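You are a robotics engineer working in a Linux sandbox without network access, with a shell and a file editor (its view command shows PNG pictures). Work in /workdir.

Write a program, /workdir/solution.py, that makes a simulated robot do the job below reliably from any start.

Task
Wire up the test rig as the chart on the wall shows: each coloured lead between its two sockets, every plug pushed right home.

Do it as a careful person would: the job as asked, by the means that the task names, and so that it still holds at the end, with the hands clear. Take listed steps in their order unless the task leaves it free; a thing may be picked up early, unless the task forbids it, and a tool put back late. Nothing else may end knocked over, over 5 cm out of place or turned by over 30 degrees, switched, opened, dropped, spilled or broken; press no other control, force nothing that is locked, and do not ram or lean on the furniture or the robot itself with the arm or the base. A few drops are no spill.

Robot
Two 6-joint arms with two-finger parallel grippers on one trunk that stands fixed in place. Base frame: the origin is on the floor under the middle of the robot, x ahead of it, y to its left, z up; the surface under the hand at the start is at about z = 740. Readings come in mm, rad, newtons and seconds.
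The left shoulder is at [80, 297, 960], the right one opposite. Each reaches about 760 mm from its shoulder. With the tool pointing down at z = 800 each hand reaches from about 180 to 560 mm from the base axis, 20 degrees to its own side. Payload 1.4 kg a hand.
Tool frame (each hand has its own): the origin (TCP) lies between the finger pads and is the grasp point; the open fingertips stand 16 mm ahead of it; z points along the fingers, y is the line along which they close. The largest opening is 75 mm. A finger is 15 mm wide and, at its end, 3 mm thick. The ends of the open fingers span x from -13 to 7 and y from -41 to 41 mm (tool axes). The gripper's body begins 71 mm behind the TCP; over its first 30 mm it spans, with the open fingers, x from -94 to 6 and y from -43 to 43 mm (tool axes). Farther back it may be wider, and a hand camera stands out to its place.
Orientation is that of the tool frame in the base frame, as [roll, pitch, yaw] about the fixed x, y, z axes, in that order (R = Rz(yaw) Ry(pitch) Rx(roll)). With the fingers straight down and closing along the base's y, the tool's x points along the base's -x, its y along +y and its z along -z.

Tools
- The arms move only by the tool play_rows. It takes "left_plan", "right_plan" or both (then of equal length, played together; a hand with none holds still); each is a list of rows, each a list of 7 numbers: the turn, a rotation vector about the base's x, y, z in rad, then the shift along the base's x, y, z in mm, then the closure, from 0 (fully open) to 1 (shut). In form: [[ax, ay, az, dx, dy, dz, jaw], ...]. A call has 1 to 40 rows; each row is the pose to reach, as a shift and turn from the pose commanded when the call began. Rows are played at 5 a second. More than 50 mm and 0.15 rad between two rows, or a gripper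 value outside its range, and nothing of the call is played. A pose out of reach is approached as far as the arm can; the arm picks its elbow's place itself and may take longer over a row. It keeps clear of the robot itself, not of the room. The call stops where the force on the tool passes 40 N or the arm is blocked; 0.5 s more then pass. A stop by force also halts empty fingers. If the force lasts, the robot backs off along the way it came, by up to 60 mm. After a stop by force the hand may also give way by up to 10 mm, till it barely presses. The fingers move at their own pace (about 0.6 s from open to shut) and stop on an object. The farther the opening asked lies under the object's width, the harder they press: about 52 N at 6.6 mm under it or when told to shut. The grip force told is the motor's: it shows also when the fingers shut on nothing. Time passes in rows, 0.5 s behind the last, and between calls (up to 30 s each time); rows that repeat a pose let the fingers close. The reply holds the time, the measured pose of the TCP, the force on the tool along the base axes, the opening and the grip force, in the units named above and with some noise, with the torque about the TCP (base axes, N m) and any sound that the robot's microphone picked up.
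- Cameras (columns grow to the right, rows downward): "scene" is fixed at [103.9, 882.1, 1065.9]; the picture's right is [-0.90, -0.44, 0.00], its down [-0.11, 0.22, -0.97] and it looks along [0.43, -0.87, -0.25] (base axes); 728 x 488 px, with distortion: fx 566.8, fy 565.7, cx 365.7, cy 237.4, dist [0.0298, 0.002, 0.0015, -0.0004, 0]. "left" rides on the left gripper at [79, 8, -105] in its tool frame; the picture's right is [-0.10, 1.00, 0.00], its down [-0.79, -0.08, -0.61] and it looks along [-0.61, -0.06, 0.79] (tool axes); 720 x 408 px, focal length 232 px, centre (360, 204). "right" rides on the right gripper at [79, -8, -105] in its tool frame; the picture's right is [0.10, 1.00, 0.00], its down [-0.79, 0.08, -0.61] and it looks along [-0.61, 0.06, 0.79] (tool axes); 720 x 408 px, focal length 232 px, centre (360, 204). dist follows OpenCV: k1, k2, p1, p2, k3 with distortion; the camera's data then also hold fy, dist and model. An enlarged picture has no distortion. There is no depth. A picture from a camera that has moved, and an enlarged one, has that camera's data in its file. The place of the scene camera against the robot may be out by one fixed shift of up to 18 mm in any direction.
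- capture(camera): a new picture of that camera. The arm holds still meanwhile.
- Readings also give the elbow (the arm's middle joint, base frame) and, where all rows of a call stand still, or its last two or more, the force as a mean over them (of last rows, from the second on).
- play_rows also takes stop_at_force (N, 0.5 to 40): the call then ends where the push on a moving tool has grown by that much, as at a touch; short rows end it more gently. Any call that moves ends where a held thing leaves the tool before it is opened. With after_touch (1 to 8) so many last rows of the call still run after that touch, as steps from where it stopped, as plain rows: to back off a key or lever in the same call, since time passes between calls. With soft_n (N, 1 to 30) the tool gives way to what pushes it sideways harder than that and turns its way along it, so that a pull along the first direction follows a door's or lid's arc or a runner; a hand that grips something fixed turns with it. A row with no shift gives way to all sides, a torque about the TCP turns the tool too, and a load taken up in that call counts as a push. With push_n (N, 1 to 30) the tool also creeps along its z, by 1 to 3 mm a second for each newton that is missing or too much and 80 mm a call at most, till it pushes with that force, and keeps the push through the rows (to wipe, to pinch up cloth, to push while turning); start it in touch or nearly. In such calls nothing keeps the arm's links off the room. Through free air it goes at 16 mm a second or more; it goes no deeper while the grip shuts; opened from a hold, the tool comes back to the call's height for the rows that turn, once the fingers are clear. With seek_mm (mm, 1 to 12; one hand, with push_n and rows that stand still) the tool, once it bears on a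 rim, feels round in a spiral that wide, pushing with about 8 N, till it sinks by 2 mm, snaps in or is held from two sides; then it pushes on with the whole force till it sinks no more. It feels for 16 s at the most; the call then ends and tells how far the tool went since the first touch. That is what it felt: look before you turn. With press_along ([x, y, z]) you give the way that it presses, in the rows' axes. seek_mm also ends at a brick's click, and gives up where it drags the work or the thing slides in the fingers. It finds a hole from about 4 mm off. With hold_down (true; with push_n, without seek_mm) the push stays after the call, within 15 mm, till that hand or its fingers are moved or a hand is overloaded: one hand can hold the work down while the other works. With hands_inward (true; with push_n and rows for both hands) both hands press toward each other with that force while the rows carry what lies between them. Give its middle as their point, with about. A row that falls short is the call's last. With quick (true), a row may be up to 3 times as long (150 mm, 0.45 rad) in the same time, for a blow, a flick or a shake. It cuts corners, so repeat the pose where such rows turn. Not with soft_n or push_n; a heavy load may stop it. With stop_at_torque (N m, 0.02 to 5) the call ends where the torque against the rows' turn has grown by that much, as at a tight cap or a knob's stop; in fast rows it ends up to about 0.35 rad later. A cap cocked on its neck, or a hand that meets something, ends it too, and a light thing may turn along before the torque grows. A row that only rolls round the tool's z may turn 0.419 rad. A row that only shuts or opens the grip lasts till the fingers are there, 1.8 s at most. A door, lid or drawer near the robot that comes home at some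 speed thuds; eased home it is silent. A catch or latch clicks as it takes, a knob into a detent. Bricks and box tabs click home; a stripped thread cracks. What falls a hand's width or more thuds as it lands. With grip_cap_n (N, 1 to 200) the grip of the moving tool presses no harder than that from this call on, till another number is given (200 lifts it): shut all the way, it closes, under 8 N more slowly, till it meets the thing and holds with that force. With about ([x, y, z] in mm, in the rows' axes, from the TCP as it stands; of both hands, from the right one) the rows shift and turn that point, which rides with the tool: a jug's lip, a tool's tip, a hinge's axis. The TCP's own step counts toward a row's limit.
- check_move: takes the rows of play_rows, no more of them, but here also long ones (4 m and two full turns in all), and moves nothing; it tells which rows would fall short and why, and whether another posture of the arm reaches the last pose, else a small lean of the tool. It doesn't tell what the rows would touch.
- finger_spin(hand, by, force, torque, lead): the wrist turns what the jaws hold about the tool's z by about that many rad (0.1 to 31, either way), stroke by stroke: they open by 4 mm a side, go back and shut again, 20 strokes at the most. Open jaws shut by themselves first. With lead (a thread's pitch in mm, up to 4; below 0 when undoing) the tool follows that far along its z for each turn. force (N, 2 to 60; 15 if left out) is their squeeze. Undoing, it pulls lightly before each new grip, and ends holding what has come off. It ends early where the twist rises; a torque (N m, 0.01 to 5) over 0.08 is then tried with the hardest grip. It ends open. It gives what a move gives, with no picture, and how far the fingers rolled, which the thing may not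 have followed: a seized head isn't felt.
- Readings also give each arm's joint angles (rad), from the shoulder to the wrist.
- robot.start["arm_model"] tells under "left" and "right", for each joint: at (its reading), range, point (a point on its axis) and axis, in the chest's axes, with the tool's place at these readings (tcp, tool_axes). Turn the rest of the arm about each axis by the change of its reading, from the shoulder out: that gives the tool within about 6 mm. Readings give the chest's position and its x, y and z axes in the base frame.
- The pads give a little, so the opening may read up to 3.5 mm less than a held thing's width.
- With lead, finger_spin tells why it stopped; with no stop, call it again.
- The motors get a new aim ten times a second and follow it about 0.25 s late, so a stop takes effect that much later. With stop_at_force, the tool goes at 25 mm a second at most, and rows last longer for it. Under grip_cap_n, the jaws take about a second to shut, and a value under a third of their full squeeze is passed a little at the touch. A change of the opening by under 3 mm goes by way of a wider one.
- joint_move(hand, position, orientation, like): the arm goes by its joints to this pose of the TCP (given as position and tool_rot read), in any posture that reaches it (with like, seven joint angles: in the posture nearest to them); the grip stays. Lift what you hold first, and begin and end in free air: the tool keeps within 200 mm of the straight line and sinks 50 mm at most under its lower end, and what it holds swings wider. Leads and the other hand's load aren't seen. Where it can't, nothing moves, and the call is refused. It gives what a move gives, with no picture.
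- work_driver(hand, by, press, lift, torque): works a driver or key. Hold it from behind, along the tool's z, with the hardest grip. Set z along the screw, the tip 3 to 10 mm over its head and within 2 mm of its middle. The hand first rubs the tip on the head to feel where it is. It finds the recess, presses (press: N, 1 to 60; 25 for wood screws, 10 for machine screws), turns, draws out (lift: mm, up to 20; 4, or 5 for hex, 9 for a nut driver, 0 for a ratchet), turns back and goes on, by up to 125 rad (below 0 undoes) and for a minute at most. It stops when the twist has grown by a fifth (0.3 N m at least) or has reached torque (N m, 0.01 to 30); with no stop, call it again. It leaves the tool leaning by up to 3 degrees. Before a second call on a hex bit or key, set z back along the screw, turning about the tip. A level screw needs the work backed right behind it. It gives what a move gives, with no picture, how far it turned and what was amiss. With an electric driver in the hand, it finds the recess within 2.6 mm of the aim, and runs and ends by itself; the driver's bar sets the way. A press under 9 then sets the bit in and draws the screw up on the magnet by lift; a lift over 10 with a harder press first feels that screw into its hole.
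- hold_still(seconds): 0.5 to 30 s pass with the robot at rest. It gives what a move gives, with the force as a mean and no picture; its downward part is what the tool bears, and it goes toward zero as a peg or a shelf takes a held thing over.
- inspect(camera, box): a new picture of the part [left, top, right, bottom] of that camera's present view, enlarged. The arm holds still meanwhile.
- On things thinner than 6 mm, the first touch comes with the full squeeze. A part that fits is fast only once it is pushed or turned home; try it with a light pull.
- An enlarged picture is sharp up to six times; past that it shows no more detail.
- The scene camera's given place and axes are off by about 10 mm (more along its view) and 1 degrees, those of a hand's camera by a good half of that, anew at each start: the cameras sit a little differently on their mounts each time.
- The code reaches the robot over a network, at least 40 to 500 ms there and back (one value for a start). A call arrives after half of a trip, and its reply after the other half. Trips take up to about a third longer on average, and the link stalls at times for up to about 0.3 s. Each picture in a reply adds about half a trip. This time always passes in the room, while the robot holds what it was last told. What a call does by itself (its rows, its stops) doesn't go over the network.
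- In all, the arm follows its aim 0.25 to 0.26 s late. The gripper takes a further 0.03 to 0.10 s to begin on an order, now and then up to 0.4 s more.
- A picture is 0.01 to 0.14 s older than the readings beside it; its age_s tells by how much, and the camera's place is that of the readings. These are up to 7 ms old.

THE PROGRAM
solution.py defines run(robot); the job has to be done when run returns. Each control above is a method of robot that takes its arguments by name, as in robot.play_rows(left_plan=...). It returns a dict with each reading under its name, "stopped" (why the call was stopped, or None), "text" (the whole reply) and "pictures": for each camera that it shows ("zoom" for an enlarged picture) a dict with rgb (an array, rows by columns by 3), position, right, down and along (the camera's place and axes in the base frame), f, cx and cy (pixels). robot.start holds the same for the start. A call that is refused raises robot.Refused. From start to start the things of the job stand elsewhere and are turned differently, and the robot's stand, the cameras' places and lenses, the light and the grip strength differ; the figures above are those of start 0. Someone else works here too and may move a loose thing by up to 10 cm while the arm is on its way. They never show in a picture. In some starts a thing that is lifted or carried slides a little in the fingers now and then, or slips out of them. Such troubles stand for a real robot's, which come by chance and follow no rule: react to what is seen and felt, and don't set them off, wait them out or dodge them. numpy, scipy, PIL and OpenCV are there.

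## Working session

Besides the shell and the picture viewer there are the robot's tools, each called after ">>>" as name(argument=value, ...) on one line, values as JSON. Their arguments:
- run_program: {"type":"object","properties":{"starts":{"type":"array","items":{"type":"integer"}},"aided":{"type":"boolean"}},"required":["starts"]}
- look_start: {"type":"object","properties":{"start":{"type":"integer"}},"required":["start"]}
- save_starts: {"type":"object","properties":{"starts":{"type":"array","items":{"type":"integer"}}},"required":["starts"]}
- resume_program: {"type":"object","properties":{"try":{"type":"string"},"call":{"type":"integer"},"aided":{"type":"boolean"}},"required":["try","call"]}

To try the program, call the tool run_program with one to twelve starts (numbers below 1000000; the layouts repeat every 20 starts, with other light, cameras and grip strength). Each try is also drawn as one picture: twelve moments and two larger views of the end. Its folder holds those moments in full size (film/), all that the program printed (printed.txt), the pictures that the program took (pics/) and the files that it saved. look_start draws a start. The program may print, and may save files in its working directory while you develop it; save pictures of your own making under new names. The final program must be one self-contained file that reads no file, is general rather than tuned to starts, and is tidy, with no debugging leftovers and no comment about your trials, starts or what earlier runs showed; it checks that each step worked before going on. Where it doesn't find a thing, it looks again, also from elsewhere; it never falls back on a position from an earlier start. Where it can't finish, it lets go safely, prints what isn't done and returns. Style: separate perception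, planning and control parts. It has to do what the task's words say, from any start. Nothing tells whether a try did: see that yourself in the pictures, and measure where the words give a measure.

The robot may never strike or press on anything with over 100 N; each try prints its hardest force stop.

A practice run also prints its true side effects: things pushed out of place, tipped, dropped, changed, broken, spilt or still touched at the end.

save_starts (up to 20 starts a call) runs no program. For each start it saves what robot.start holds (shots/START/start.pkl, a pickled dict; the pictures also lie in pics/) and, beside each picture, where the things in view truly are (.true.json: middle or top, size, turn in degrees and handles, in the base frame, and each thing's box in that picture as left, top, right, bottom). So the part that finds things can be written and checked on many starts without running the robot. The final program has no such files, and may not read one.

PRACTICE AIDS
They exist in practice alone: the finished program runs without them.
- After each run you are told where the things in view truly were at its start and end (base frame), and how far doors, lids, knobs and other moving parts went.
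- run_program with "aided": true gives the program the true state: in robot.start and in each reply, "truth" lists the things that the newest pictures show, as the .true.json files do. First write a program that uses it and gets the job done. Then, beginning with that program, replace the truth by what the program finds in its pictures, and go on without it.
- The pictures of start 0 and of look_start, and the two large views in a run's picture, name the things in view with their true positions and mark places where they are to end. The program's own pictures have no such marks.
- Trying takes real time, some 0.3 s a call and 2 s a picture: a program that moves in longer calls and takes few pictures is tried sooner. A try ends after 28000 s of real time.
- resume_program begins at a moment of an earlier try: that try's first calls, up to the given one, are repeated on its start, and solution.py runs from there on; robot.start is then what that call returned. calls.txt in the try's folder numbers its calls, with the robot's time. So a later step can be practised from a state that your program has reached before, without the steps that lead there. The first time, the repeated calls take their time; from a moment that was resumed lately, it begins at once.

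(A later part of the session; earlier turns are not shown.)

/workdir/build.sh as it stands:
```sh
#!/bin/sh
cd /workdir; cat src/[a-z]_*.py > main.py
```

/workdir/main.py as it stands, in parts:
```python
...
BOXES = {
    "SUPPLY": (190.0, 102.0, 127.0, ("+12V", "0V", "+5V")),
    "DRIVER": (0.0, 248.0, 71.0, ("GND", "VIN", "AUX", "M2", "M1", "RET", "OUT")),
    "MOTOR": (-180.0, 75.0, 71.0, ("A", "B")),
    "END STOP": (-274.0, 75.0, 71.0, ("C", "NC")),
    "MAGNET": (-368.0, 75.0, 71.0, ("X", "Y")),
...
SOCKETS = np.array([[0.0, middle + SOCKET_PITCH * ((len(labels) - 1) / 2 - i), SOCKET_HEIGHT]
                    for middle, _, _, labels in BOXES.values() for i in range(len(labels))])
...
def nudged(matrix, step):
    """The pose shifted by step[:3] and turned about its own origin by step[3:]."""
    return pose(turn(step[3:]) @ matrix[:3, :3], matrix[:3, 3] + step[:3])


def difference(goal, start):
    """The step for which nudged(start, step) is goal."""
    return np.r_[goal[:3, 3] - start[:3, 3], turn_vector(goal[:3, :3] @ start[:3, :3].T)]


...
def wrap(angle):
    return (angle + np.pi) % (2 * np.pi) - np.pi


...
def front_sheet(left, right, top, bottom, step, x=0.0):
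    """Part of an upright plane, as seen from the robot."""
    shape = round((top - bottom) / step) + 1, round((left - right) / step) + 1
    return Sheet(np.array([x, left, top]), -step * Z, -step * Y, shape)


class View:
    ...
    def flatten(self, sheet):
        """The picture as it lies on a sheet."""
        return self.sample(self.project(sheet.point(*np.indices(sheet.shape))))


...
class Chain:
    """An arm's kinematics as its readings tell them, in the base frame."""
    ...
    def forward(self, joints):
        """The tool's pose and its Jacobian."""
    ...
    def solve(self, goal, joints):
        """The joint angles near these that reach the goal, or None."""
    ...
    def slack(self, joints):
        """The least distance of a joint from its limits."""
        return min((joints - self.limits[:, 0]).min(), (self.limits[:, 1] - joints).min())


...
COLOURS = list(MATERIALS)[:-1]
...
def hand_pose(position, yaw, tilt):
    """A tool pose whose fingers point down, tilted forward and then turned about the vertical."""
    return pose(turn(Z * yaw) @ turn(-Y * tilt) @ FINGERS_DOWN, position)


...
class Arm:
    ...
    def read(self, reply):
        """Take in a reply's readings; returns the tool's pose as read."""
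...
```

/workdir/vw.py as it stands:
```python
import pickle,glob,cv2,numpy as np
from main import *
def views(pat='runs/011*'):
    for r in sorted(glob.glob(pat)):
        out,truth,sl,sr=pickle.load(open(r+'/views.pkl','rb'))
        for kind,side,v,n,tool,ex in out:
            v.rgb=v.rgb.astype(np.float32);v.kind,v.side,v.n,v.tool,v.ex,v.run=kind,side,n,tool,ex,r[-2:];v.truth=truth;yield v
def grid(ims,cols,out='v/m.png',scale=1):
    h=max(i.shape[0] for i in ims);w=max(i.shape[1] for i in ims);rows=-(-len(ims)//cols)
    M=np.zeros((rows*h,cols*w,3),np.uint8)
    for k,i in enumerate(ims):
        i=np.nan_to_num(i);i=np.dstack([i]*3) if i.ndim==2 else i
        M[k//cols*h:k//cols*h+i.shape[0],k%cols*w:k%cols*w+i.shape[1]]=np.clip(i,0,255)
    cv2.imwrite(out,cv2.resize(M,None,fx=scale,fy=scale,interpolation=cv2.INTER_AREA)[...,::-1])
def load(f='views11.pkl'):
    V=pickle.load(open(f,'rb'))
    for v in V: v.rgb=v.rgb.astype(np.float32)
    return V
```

View /workdir/v/m.png

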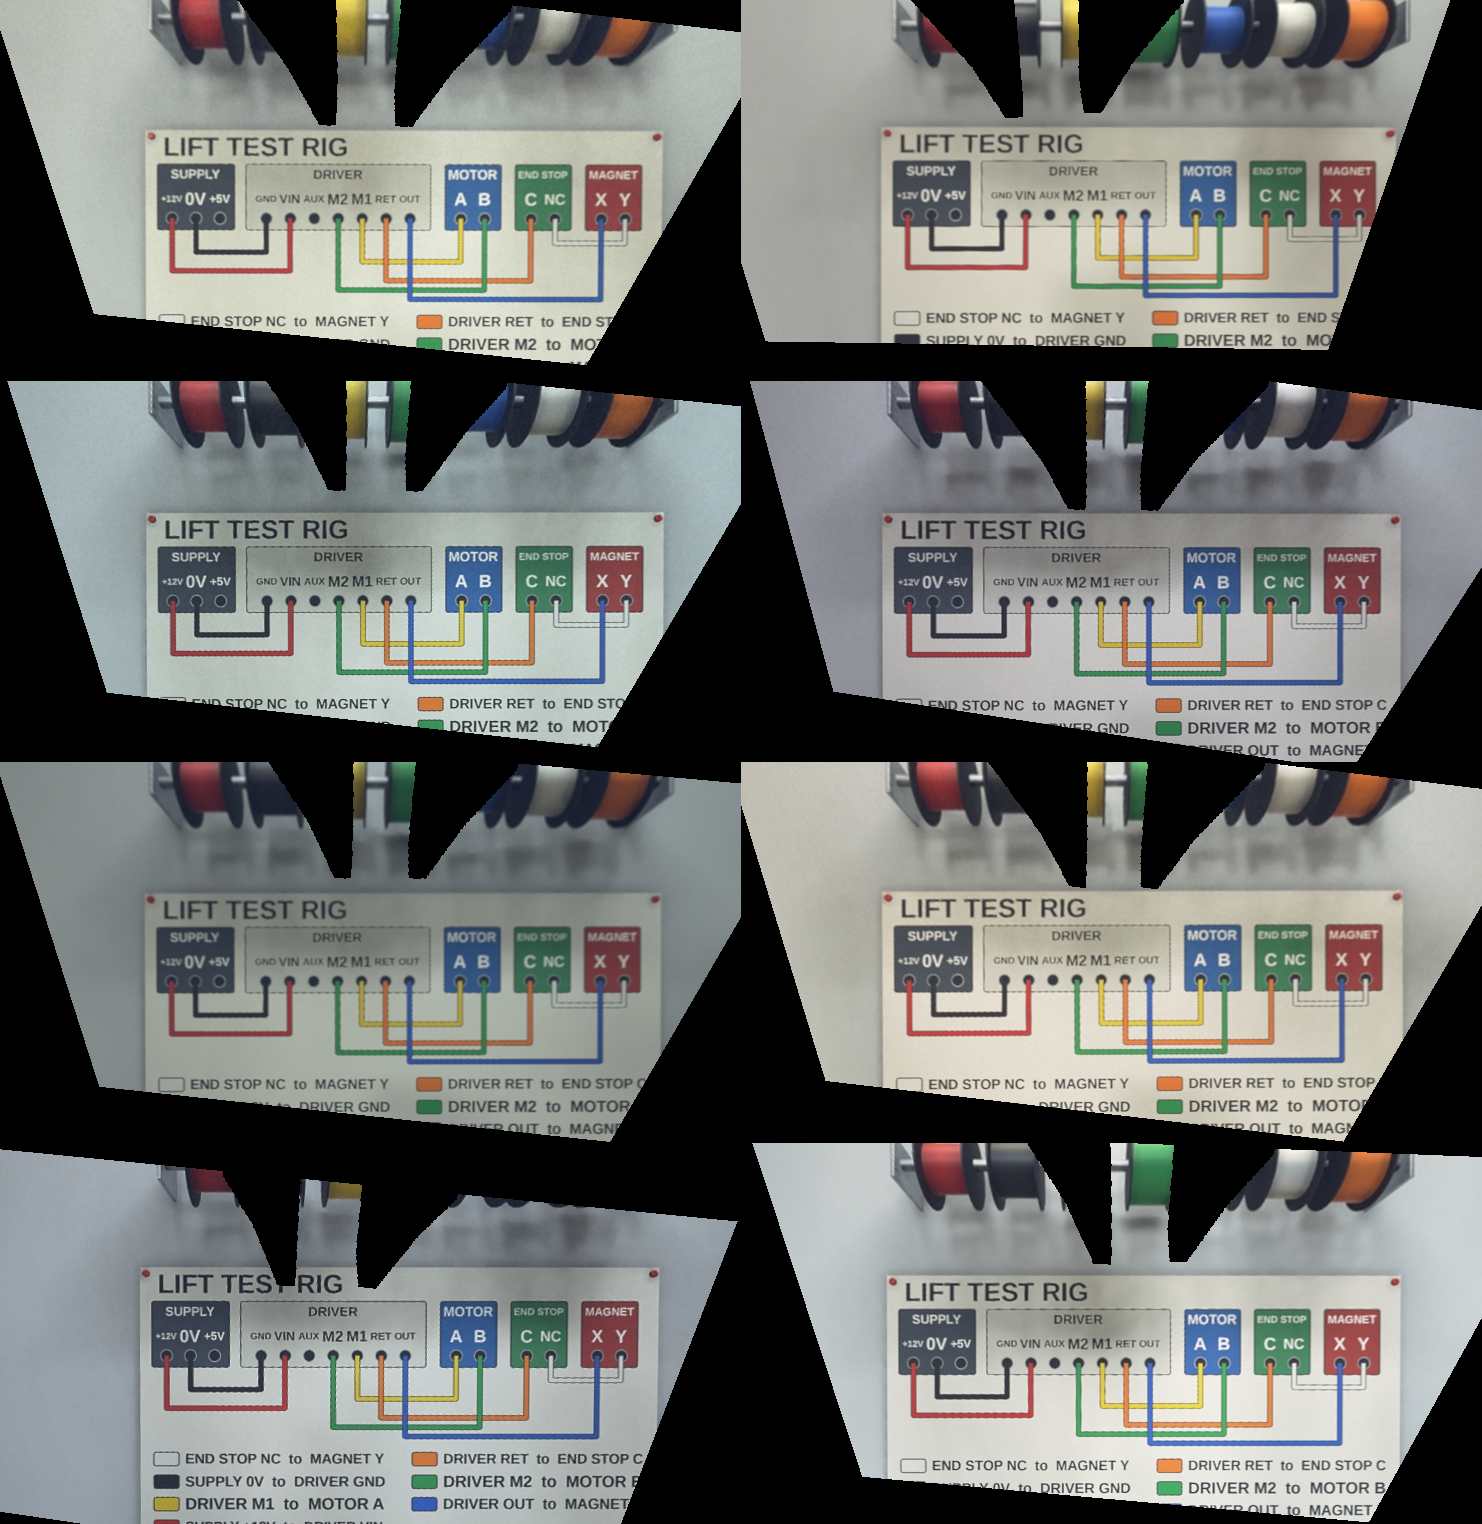

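```bash
cd /workdir && cat > src/e_chart.py <<'EOF'
# ----------------------------------------------------------------------------------------------
# Perception: the chart
# ----------------------------------------------------------------------------------------------

WALL = front_sheet(320.0, -460.0, 500.0, 200.0, 1.0, x=140.0)
INK_HUES = {"red": 355.0, "orange": 24.0, "yellow": 50.0, "green": 140.0, "blue": 218.0}


def chart_dots(chart):
    """Row and column of the dots that stand for the sockets, in the rig's order, or None."""
    radius = np.hypot(*(np.indices((15, 15)) - 7))
    ring, disc = (radius > 5) & (radius < 7), radius < 3.5
    light = np.log(chart.mean(2) + 20)
    contrast = cv2.filter2D(np.nan_to_num(light, nan=np.nanmean(light)), -1, ring / ring.sum() - disc / disc.sum())
    near = cv2.dilate(np.minimum(contrast, 0.15), np.ones((5, 7)))
    box_numbers = [number for number, box in enumerate(BOXES.values()) for _ in box[3]]
    places = np.arange(len(SOCKETS)) + box_numbers
    best, dots = 0.0, None
    for pitch, slope in itertools.product(np.arange(21.0, 27.0, 0.15), np.arange(-0.04, 0.041, 0.005)):
        offsets = np.rint(np.outer(places * pitch, [slope, 1])).astype(int)
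        offsets -= offsets.min(0)
        rows, columns = near.shape - offsets.max(0)
        score = sum(near[r:r + rows, c:c + columns] for r, c in offsets)
        score += 0.1 * sum(contrast[r:r + rows, c:c + columns] for r, c in offsets)
        if score.max() > best:
            best, dots = score.max(), offsets + np.unravel_index(score.argmax(), score.shape)
    if dots is None or dots.min() < 12 or (near[tuple(dots.T)] > 0.08).sum() < len(dots) - 2:
        return None
    return np.array([dot - 3 + np.unravel_index(contrast[dot[0] - 3:dot[0] + 4, dot[1] - 3:dot[1] + 4].argmax(), (7, 7))
                     for dot in dots])


def ink(profile):
    """The colour of the wire in the middle of a profile across it, or None if there is none."""
    relative = profile / np.median(np.r_[profile[:4], profile[-4:]], axis=0)
    darkness = 1 - relative.mean(1)
    middle = len(profile) // 2
    strongest = middle - 2 + ndimage.uniform_filter1d(darkness, 3)[middle - 2:middle + 3].argmax()
    hue, saturation, value = cv2.cvtColor(np.float32([[relative[strongest]]]), cv2.COLOR_RGB2HSV)[0, 0]
    if value < 0.5 and (saturation < 0.45 or value < 0.33):
        return "black"
    if saturation > 0.35:
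        return min(INK_HUES, key=lambda name: abs(wrap(np.radians(hue - INK_HUES[name]))))
    return "white" if darkness[middle - 4:middle + 5].mean() > 0.04 else None


def read_chart(view):
    """For each lead's colour, the numbers of its two sockets; None if the chart can't be read."""
    chart = view.flatten(WALL)
    dots = chart_dots(chart) if np.isfinite(chart).any() else None
    if dots is None:
        return None
    wiring = {}
    for socket, (row, column) in enumerate(dots):
        patch = chart[row + 17:row + 22, column - 11:column + 12]
        if patch.shape[:2] != (5, 23) or np.isnan(patch).any():
            return None
        wiring.setdefault(ink(patch.mean(0)), []).append(socket)
    wiring.pop(None, None)
    return wiring if all(len(wiring.get(colour, ())) == 2 for colour in COLOURS) else None


EOF
./build.sh; cat > t8.py <<'EOF'
from vw import *
import time,main
V=load()
for v in V:
    if v.kind!='chart': continue
    t=time.time();w=read_chart(v);ch=v.flatten(WALL);d=chart_dots(ch);s=''
    if d is not None:
        for r,c in d[[2,5,13,15,3,0,7,8]]:
            p=ch[r+17:r+22,c-11:c+12].mean(0);rel=p/np.median(np.r_[p[:4],p[-4:]],axis=0);dk=1-rel.mean(1)
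            s+=' %.2f'%dk[7:16].mean() if dk.max()<.3 else ' (%d %.2f %.2f)'%tuple(np.nan_to_num(cv2.cvtColor(np.float32([[rel[9+dk[9:14].argmax()]]]),cv2.COLOR_RGB2HSV)[0,0]))
    print(v.run,round(v.lens[0,0]),w=={'red':[0,4],'black':[1,3],'green':[6,11],'yellow':[7,10],'orange':[8,12],'blue':[9,14],'white':[13,15]},s,round(time.time()-t,1))
EOF
python t8.py
```

```text
21 232 True  0.01 0.00 0.07 0.10 (234 0.13 0.31) (356 0.50 0.72) 0.21 (18 0.51 0.90) 1.2
21 398 True  -0.00 0.00 0.08 0.10 (227 0.23 0.32) (355 0.56 0.74) (49 0.48 0.84) (20 0.53 0.86) 1.2
23 232 False  0.00 -0.00 0.09 0.10 (33 0.00 0.38) (359 0.45 0.73) 0.19 (19 0.46 0.88) 1.3
23 398 False  -0.00 -0.00 0.09 (0 0.00 0.00) (227 0.17 0.31) (355 0.58 0.78) 0.19 (19 0.46 0.84) 1.2
26 232 True  0.00 0.01 0.08 0.08 (219 0.22 0.27) (355 0.58 0.74) (48 0.48 0.83) (21 0.53 0.88) 1.2
26 398 True  0.00 -0.01 (185 0.03 0.70) 0.10 (223 0.22 0.32) (354 0.57 0.73) (50 0.36 0.65) (21 0.56 0.84) 1.5
27 232 True  0.00 -0.01 0.07 0.11 (224 0.19 0.25) (356 0.57 0.72) (49 0.45 0.81) (20 0.43 0.83) 1.5
27 398 True  0.00 -0.01 0.08 0.11 (227 0.20 0.29) (354 0.58 0.75) (47 0.39 0.73) (18 0.40 0.74) 1.5
28 232 False  -0.00 -0.00 0.06 0.09 (224 0.10 0.39) (354 0.44 0.72) 0.20 (16 0.46 0.88) 1.5
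28 398 True  -0.00 -0.00 0.08 0.09 (225 0.27 0.34) (352 0.58 0.78) 0.20 (18 0.57 0.94) 1.4
31 232 True  -0.01 -0.00 0.07 0.11 (244 0.02 0.30) (359 0.50 0.74) 0.19 (21 0.51 0.90) 1.4
31 398 True  0.00 -0.00 0.08 0.09 (248 0.14 0.31) (358 0.58 0.80) (49 0.43 0.80) (22 0.47 0.85) 1.4
33 232 True  0.01 -0.00 0.10 0.11 (222 0.15 0.28) (356 0.45 0.61) (52 0.47 0.69) (21 0.49 0.82) 1.4
33 398 True  -0.00 -0.00 (219 0.03 0.69) (206 0.03 0.72) (224 0.22 0.29) (353 0.53 0.60) (51 0.47 0.73) (22 0.43 0.67) 1.4
34 232 True  -0.01 -0.00 0.07 0.07 (218 0.11 0.29) (357 0.56 0.75) (51 0.38 0.78) (22 0.53 0.90) 1.4
34 398 True  0.00 -0.00 0.08 0.08 (222 0.15 0.30) (357 0.44 0.68) (50 0.49 0.81) (22 0.52 0.85) 1.4
```

```bash
cd /workdir && python - <<'EOF'
s=open('src/e_chart.py').read()
a=s.index('def ink(');b=s.index('def read_chart')
s=s[:a]+'''def ink(profile):
    """The colour of the wire in the middle of a profile across it, or None if there is none."""
    paper = np.median(np.r_[profile[:4], profile[-4:]], axis=0)
    wire = profile[len(profile) // 2 - 3:len(profile) // 2 + 4].mean(0) / paper
    if np.ptp(wire) > 0.15:
        hue = cv2.cvtColor(np.float32([[wire]]), cv2.COLOR_RGB2HSV)[0, 0, 0]
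        return min(INK_HUES, key=lambda name: abs(wrap(np.radians(hue - INK_HUES[name]))))
    return "black" if wire.mean() < 0.72 else "white" if wire.mean() < 0.955 else None


'''+s[b:]
open('src/e_chart.py','w').write(s)
EOF
./build.sh; cat > t8.py <<'EOF'
from vw import *
import time,main
V=load()
for v in V:
    if v.kind!='chart': continue
    w=read_chart(v);ch=v.flatten(WALL);d=chart_dots(ch);s=''
    if d is not None:
        for r,c in d[[2,13,15,3,0,7,8,6,9]]:
            p=ch[r+17:r+22,c-11:c+12].mean(0);x=p[8:15].mean(0)/np.median(np.r_[p[:4],p[-4:]],axis=0)
            s+=' (%d %.2f)'%(np.nan_to_num(cv2.cvtColor(np.float32([[x]]),cv2.COLOR_RGB2HSV)[0,0,0]),np.ptp(x)) if np.ptp(x)>.15 else ' %.2f/%.2f'%(x.mean(),np.ptp(x))
    print(v.run,round(v.lens[0,0]),w=={'red':[0,4],'black':[1,3],'green':[6,11],'yellow':[7,10],'orange':[8,12],'blue':[9,14],'white':[13,15]},s)
EOF
python t8.py; cat > an7.py <<'EOF'
from main import *
import pickle
np.set_printoptions(precision=2,suppress=True,linewidth=200)
st=pickle.load(open('shots/0/start.pkl','rb'))
ch=Chain(st,'left');print(ch.limits.T,ch.home)
for tilt in (55,62,70,82):
  for x,y,z in ((440,150,1080),(480,150,1080),(420,200,1120),(470,100,1100),(400,200,1040)):
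    q=ch.home
    g=hand_pose((x,y,z),0,np.radians(tilt));s=ch.forward(q)[0]
    for t in np.linspace(0,1,12):
        q=ch.solve(nudged(s,difference(g,s)*t),q)
        if q is None: break
    print(tilt,x,y,z,q,None if q is None else round(ch.slack(q),2))
EOF
python an7.py
```

```text
21 232 True  0.99/0.01 0.93/0.02 0.89/0.03 0.55/0.03 (355 0.25) (47 0.31) (17 0.32) (143 0.17) (226 0.26)
21 398 True  1.00/0.00 0.91/0.02 0.90/0.02 0.49/0.04 (355 0.31) (48 0.40) (20 0.39) (141 0.21) (222 0.34)
23 232 False  1.00/0.00 0.92/0.02 0.89/0.02 0.60/0.00 (358 0.24) (48 0.28) (18 0.30) 0.66/0.14 (226 0.25)
23 398 False  1.00/0.00 0.90/0.02 nan/nan 0.51/0.03 (355 0.30) (49 0.40) (20 0.40) (139 0.21) (224 0.33)
26 232 True  0.99/0.01 0.91/0.02 0.91/0.02 0.49/0.04 (355 0.29) (48 0.34) (21 0.37) (142 0.19) (222 0.33)
26 398 True  1.00/0.01 0.90/0.02 0.88/0.02 0.47/0.06 (354 0.32) (48 0.41) (21 0.40) (143 0.22) (222 0.37)
27 232 True  1.00/0.00 0.92/0.01 0.89/0.02 0.50/0.03 (356 0.28) (50 0.34) (20 0.35) (140 0.19) (223 0.31)
27 398 True  0.99/0.00 0.91/0.02 0.88/0.02 0.46/0.05 (354 0.32) (49 0.42) (20 0.41) (141 0.22) (223 0.37)
28 232 False  1.00/0.00 0.94/0.02 0.90/0.02 0.57/0.03 (353 0.23) (45 0.27) (15 0.30) 0.64/0.14 (226 0.24)
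28 398 True  1.00/0.00 0.91/0.02 0.90/0.03 0.52/0.05 (351 0.30) (46 0.37) (17 0.38) (144 0.20) (224 0.34)
31 232 True  1.01/0.00 0.92/0.02 0.88/0.01 0.53/0.01 (358 0.25) (49 0.32) (20 0.34) (133 0.16) (226 0.27)
31 398 True  1.00/0.00 0.92/0.02 0.90/0.01 0.51/0.02 (358 0.33) (51 0.41) (22 0.41) (136 0.22) (223 0.35)
33 232 True  1.00/0.00 0.91/0.02 0.88/0.02 0.49/0.03 (356 0.27) (51 0.34) (22 0.34) (140 0.19) (222 0.31)
33 398 True  1.00/0.00 0.87/0.02 0.87/0.03 0.44/0.05 (354 0.31) (51 0.42) (22 0.40) (141 0.23) (222 0.37)
34 232 True  1.01/0.00 0.93/0.01 0.92/0.01 0.52/0.03 (357 0.28) (52 0.33) (21 0.33) (138 0.20) (225 0.31)
34 398 True  1.00/0.00 0.91/0.02 0.92/0.02 0.47/0.04 (356 0.32) (51 0.42) (22 0.40) (139 0.22) (222 0.36)
[[-2.58 -1.54  0.03 -1.54  0.03 -2.06]
 [ 3.02  2.06  3.05  1.54  3.11  2.06]] [0.17 0.08 1.7  1.36 1.57 0.16]
55 440 150 1080 [ 0.51 -0.07  1.75  0.57  1.98  0.31] 0.96
55 480 150 1080 [0.45 0.06 1.62 0.55 1.94 0.27] 0.98
55 420 200 1120 [ 0.38 -0.19  1.69  0.72  1.88  0.23] 0.82
55 470 100 1100 [0.59 0.14 1.44 0.69 2.04 0.37] 0.84
55 400 200 1040 [ 0.41 -0.31  2.1   0.43  1.9   0.25] 0.95
62 440 150 1080 [ 0.53 -0.15  1.9   0.37  2.04  0.27] 1.07
62 480 150 1080 [ 0.47 -0.02  1.79  0.34  1.98  0.24] 1.12
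62 420 200 1120 [ 0.4  -0.29  1.85  0.53  1.93  0.2 ] 1.01
62 470 100 1100 [0.61 0.06 1.62 0.47 2.1  0.32] 1.0
62 400 200 1040 [ 0.44 -0.39  2.24  0.25  1.95  0.22] 0.82
70 440 150 1080 [ 0.56 -0.22  2.07  0.13  2.09  0.21] 0.98
70 480 150 1080 [ 0.49 -0.09  1.96  0.09  2.03  0.18] 1.07
70 420 200 1120 [ 0.43 -0.38  2.03  0.3   1.97  0.15] 1.03
70 470 100 1100 [ 0.64 -0.02  1.81  0.21  2.17  0.25] 0.94
70 400 200 1040 [ 0.47 -0.46  2.39  0.02  2.01  0.17] 0.67
82 440 150 1080 [ 0.6  -0.27  2.3  -0.29  2.16  0.09] 0.75
82 480 150 1080 [ 0.52 -0.14  2.2  -0.33  2.09  0.08] 0.86
82 420 200 1120 [ 0.46 -0.47  2.27 -0.07  2.03  0.07] 0.78
82 470 100 1100 [ 0.67 -0.08  2.06 -0.23  2.23  0.11] 0.87
82 400 200 1040 [ 0.5  -0.5   2.61 -0.37  2.07  0.08] 0.45
```

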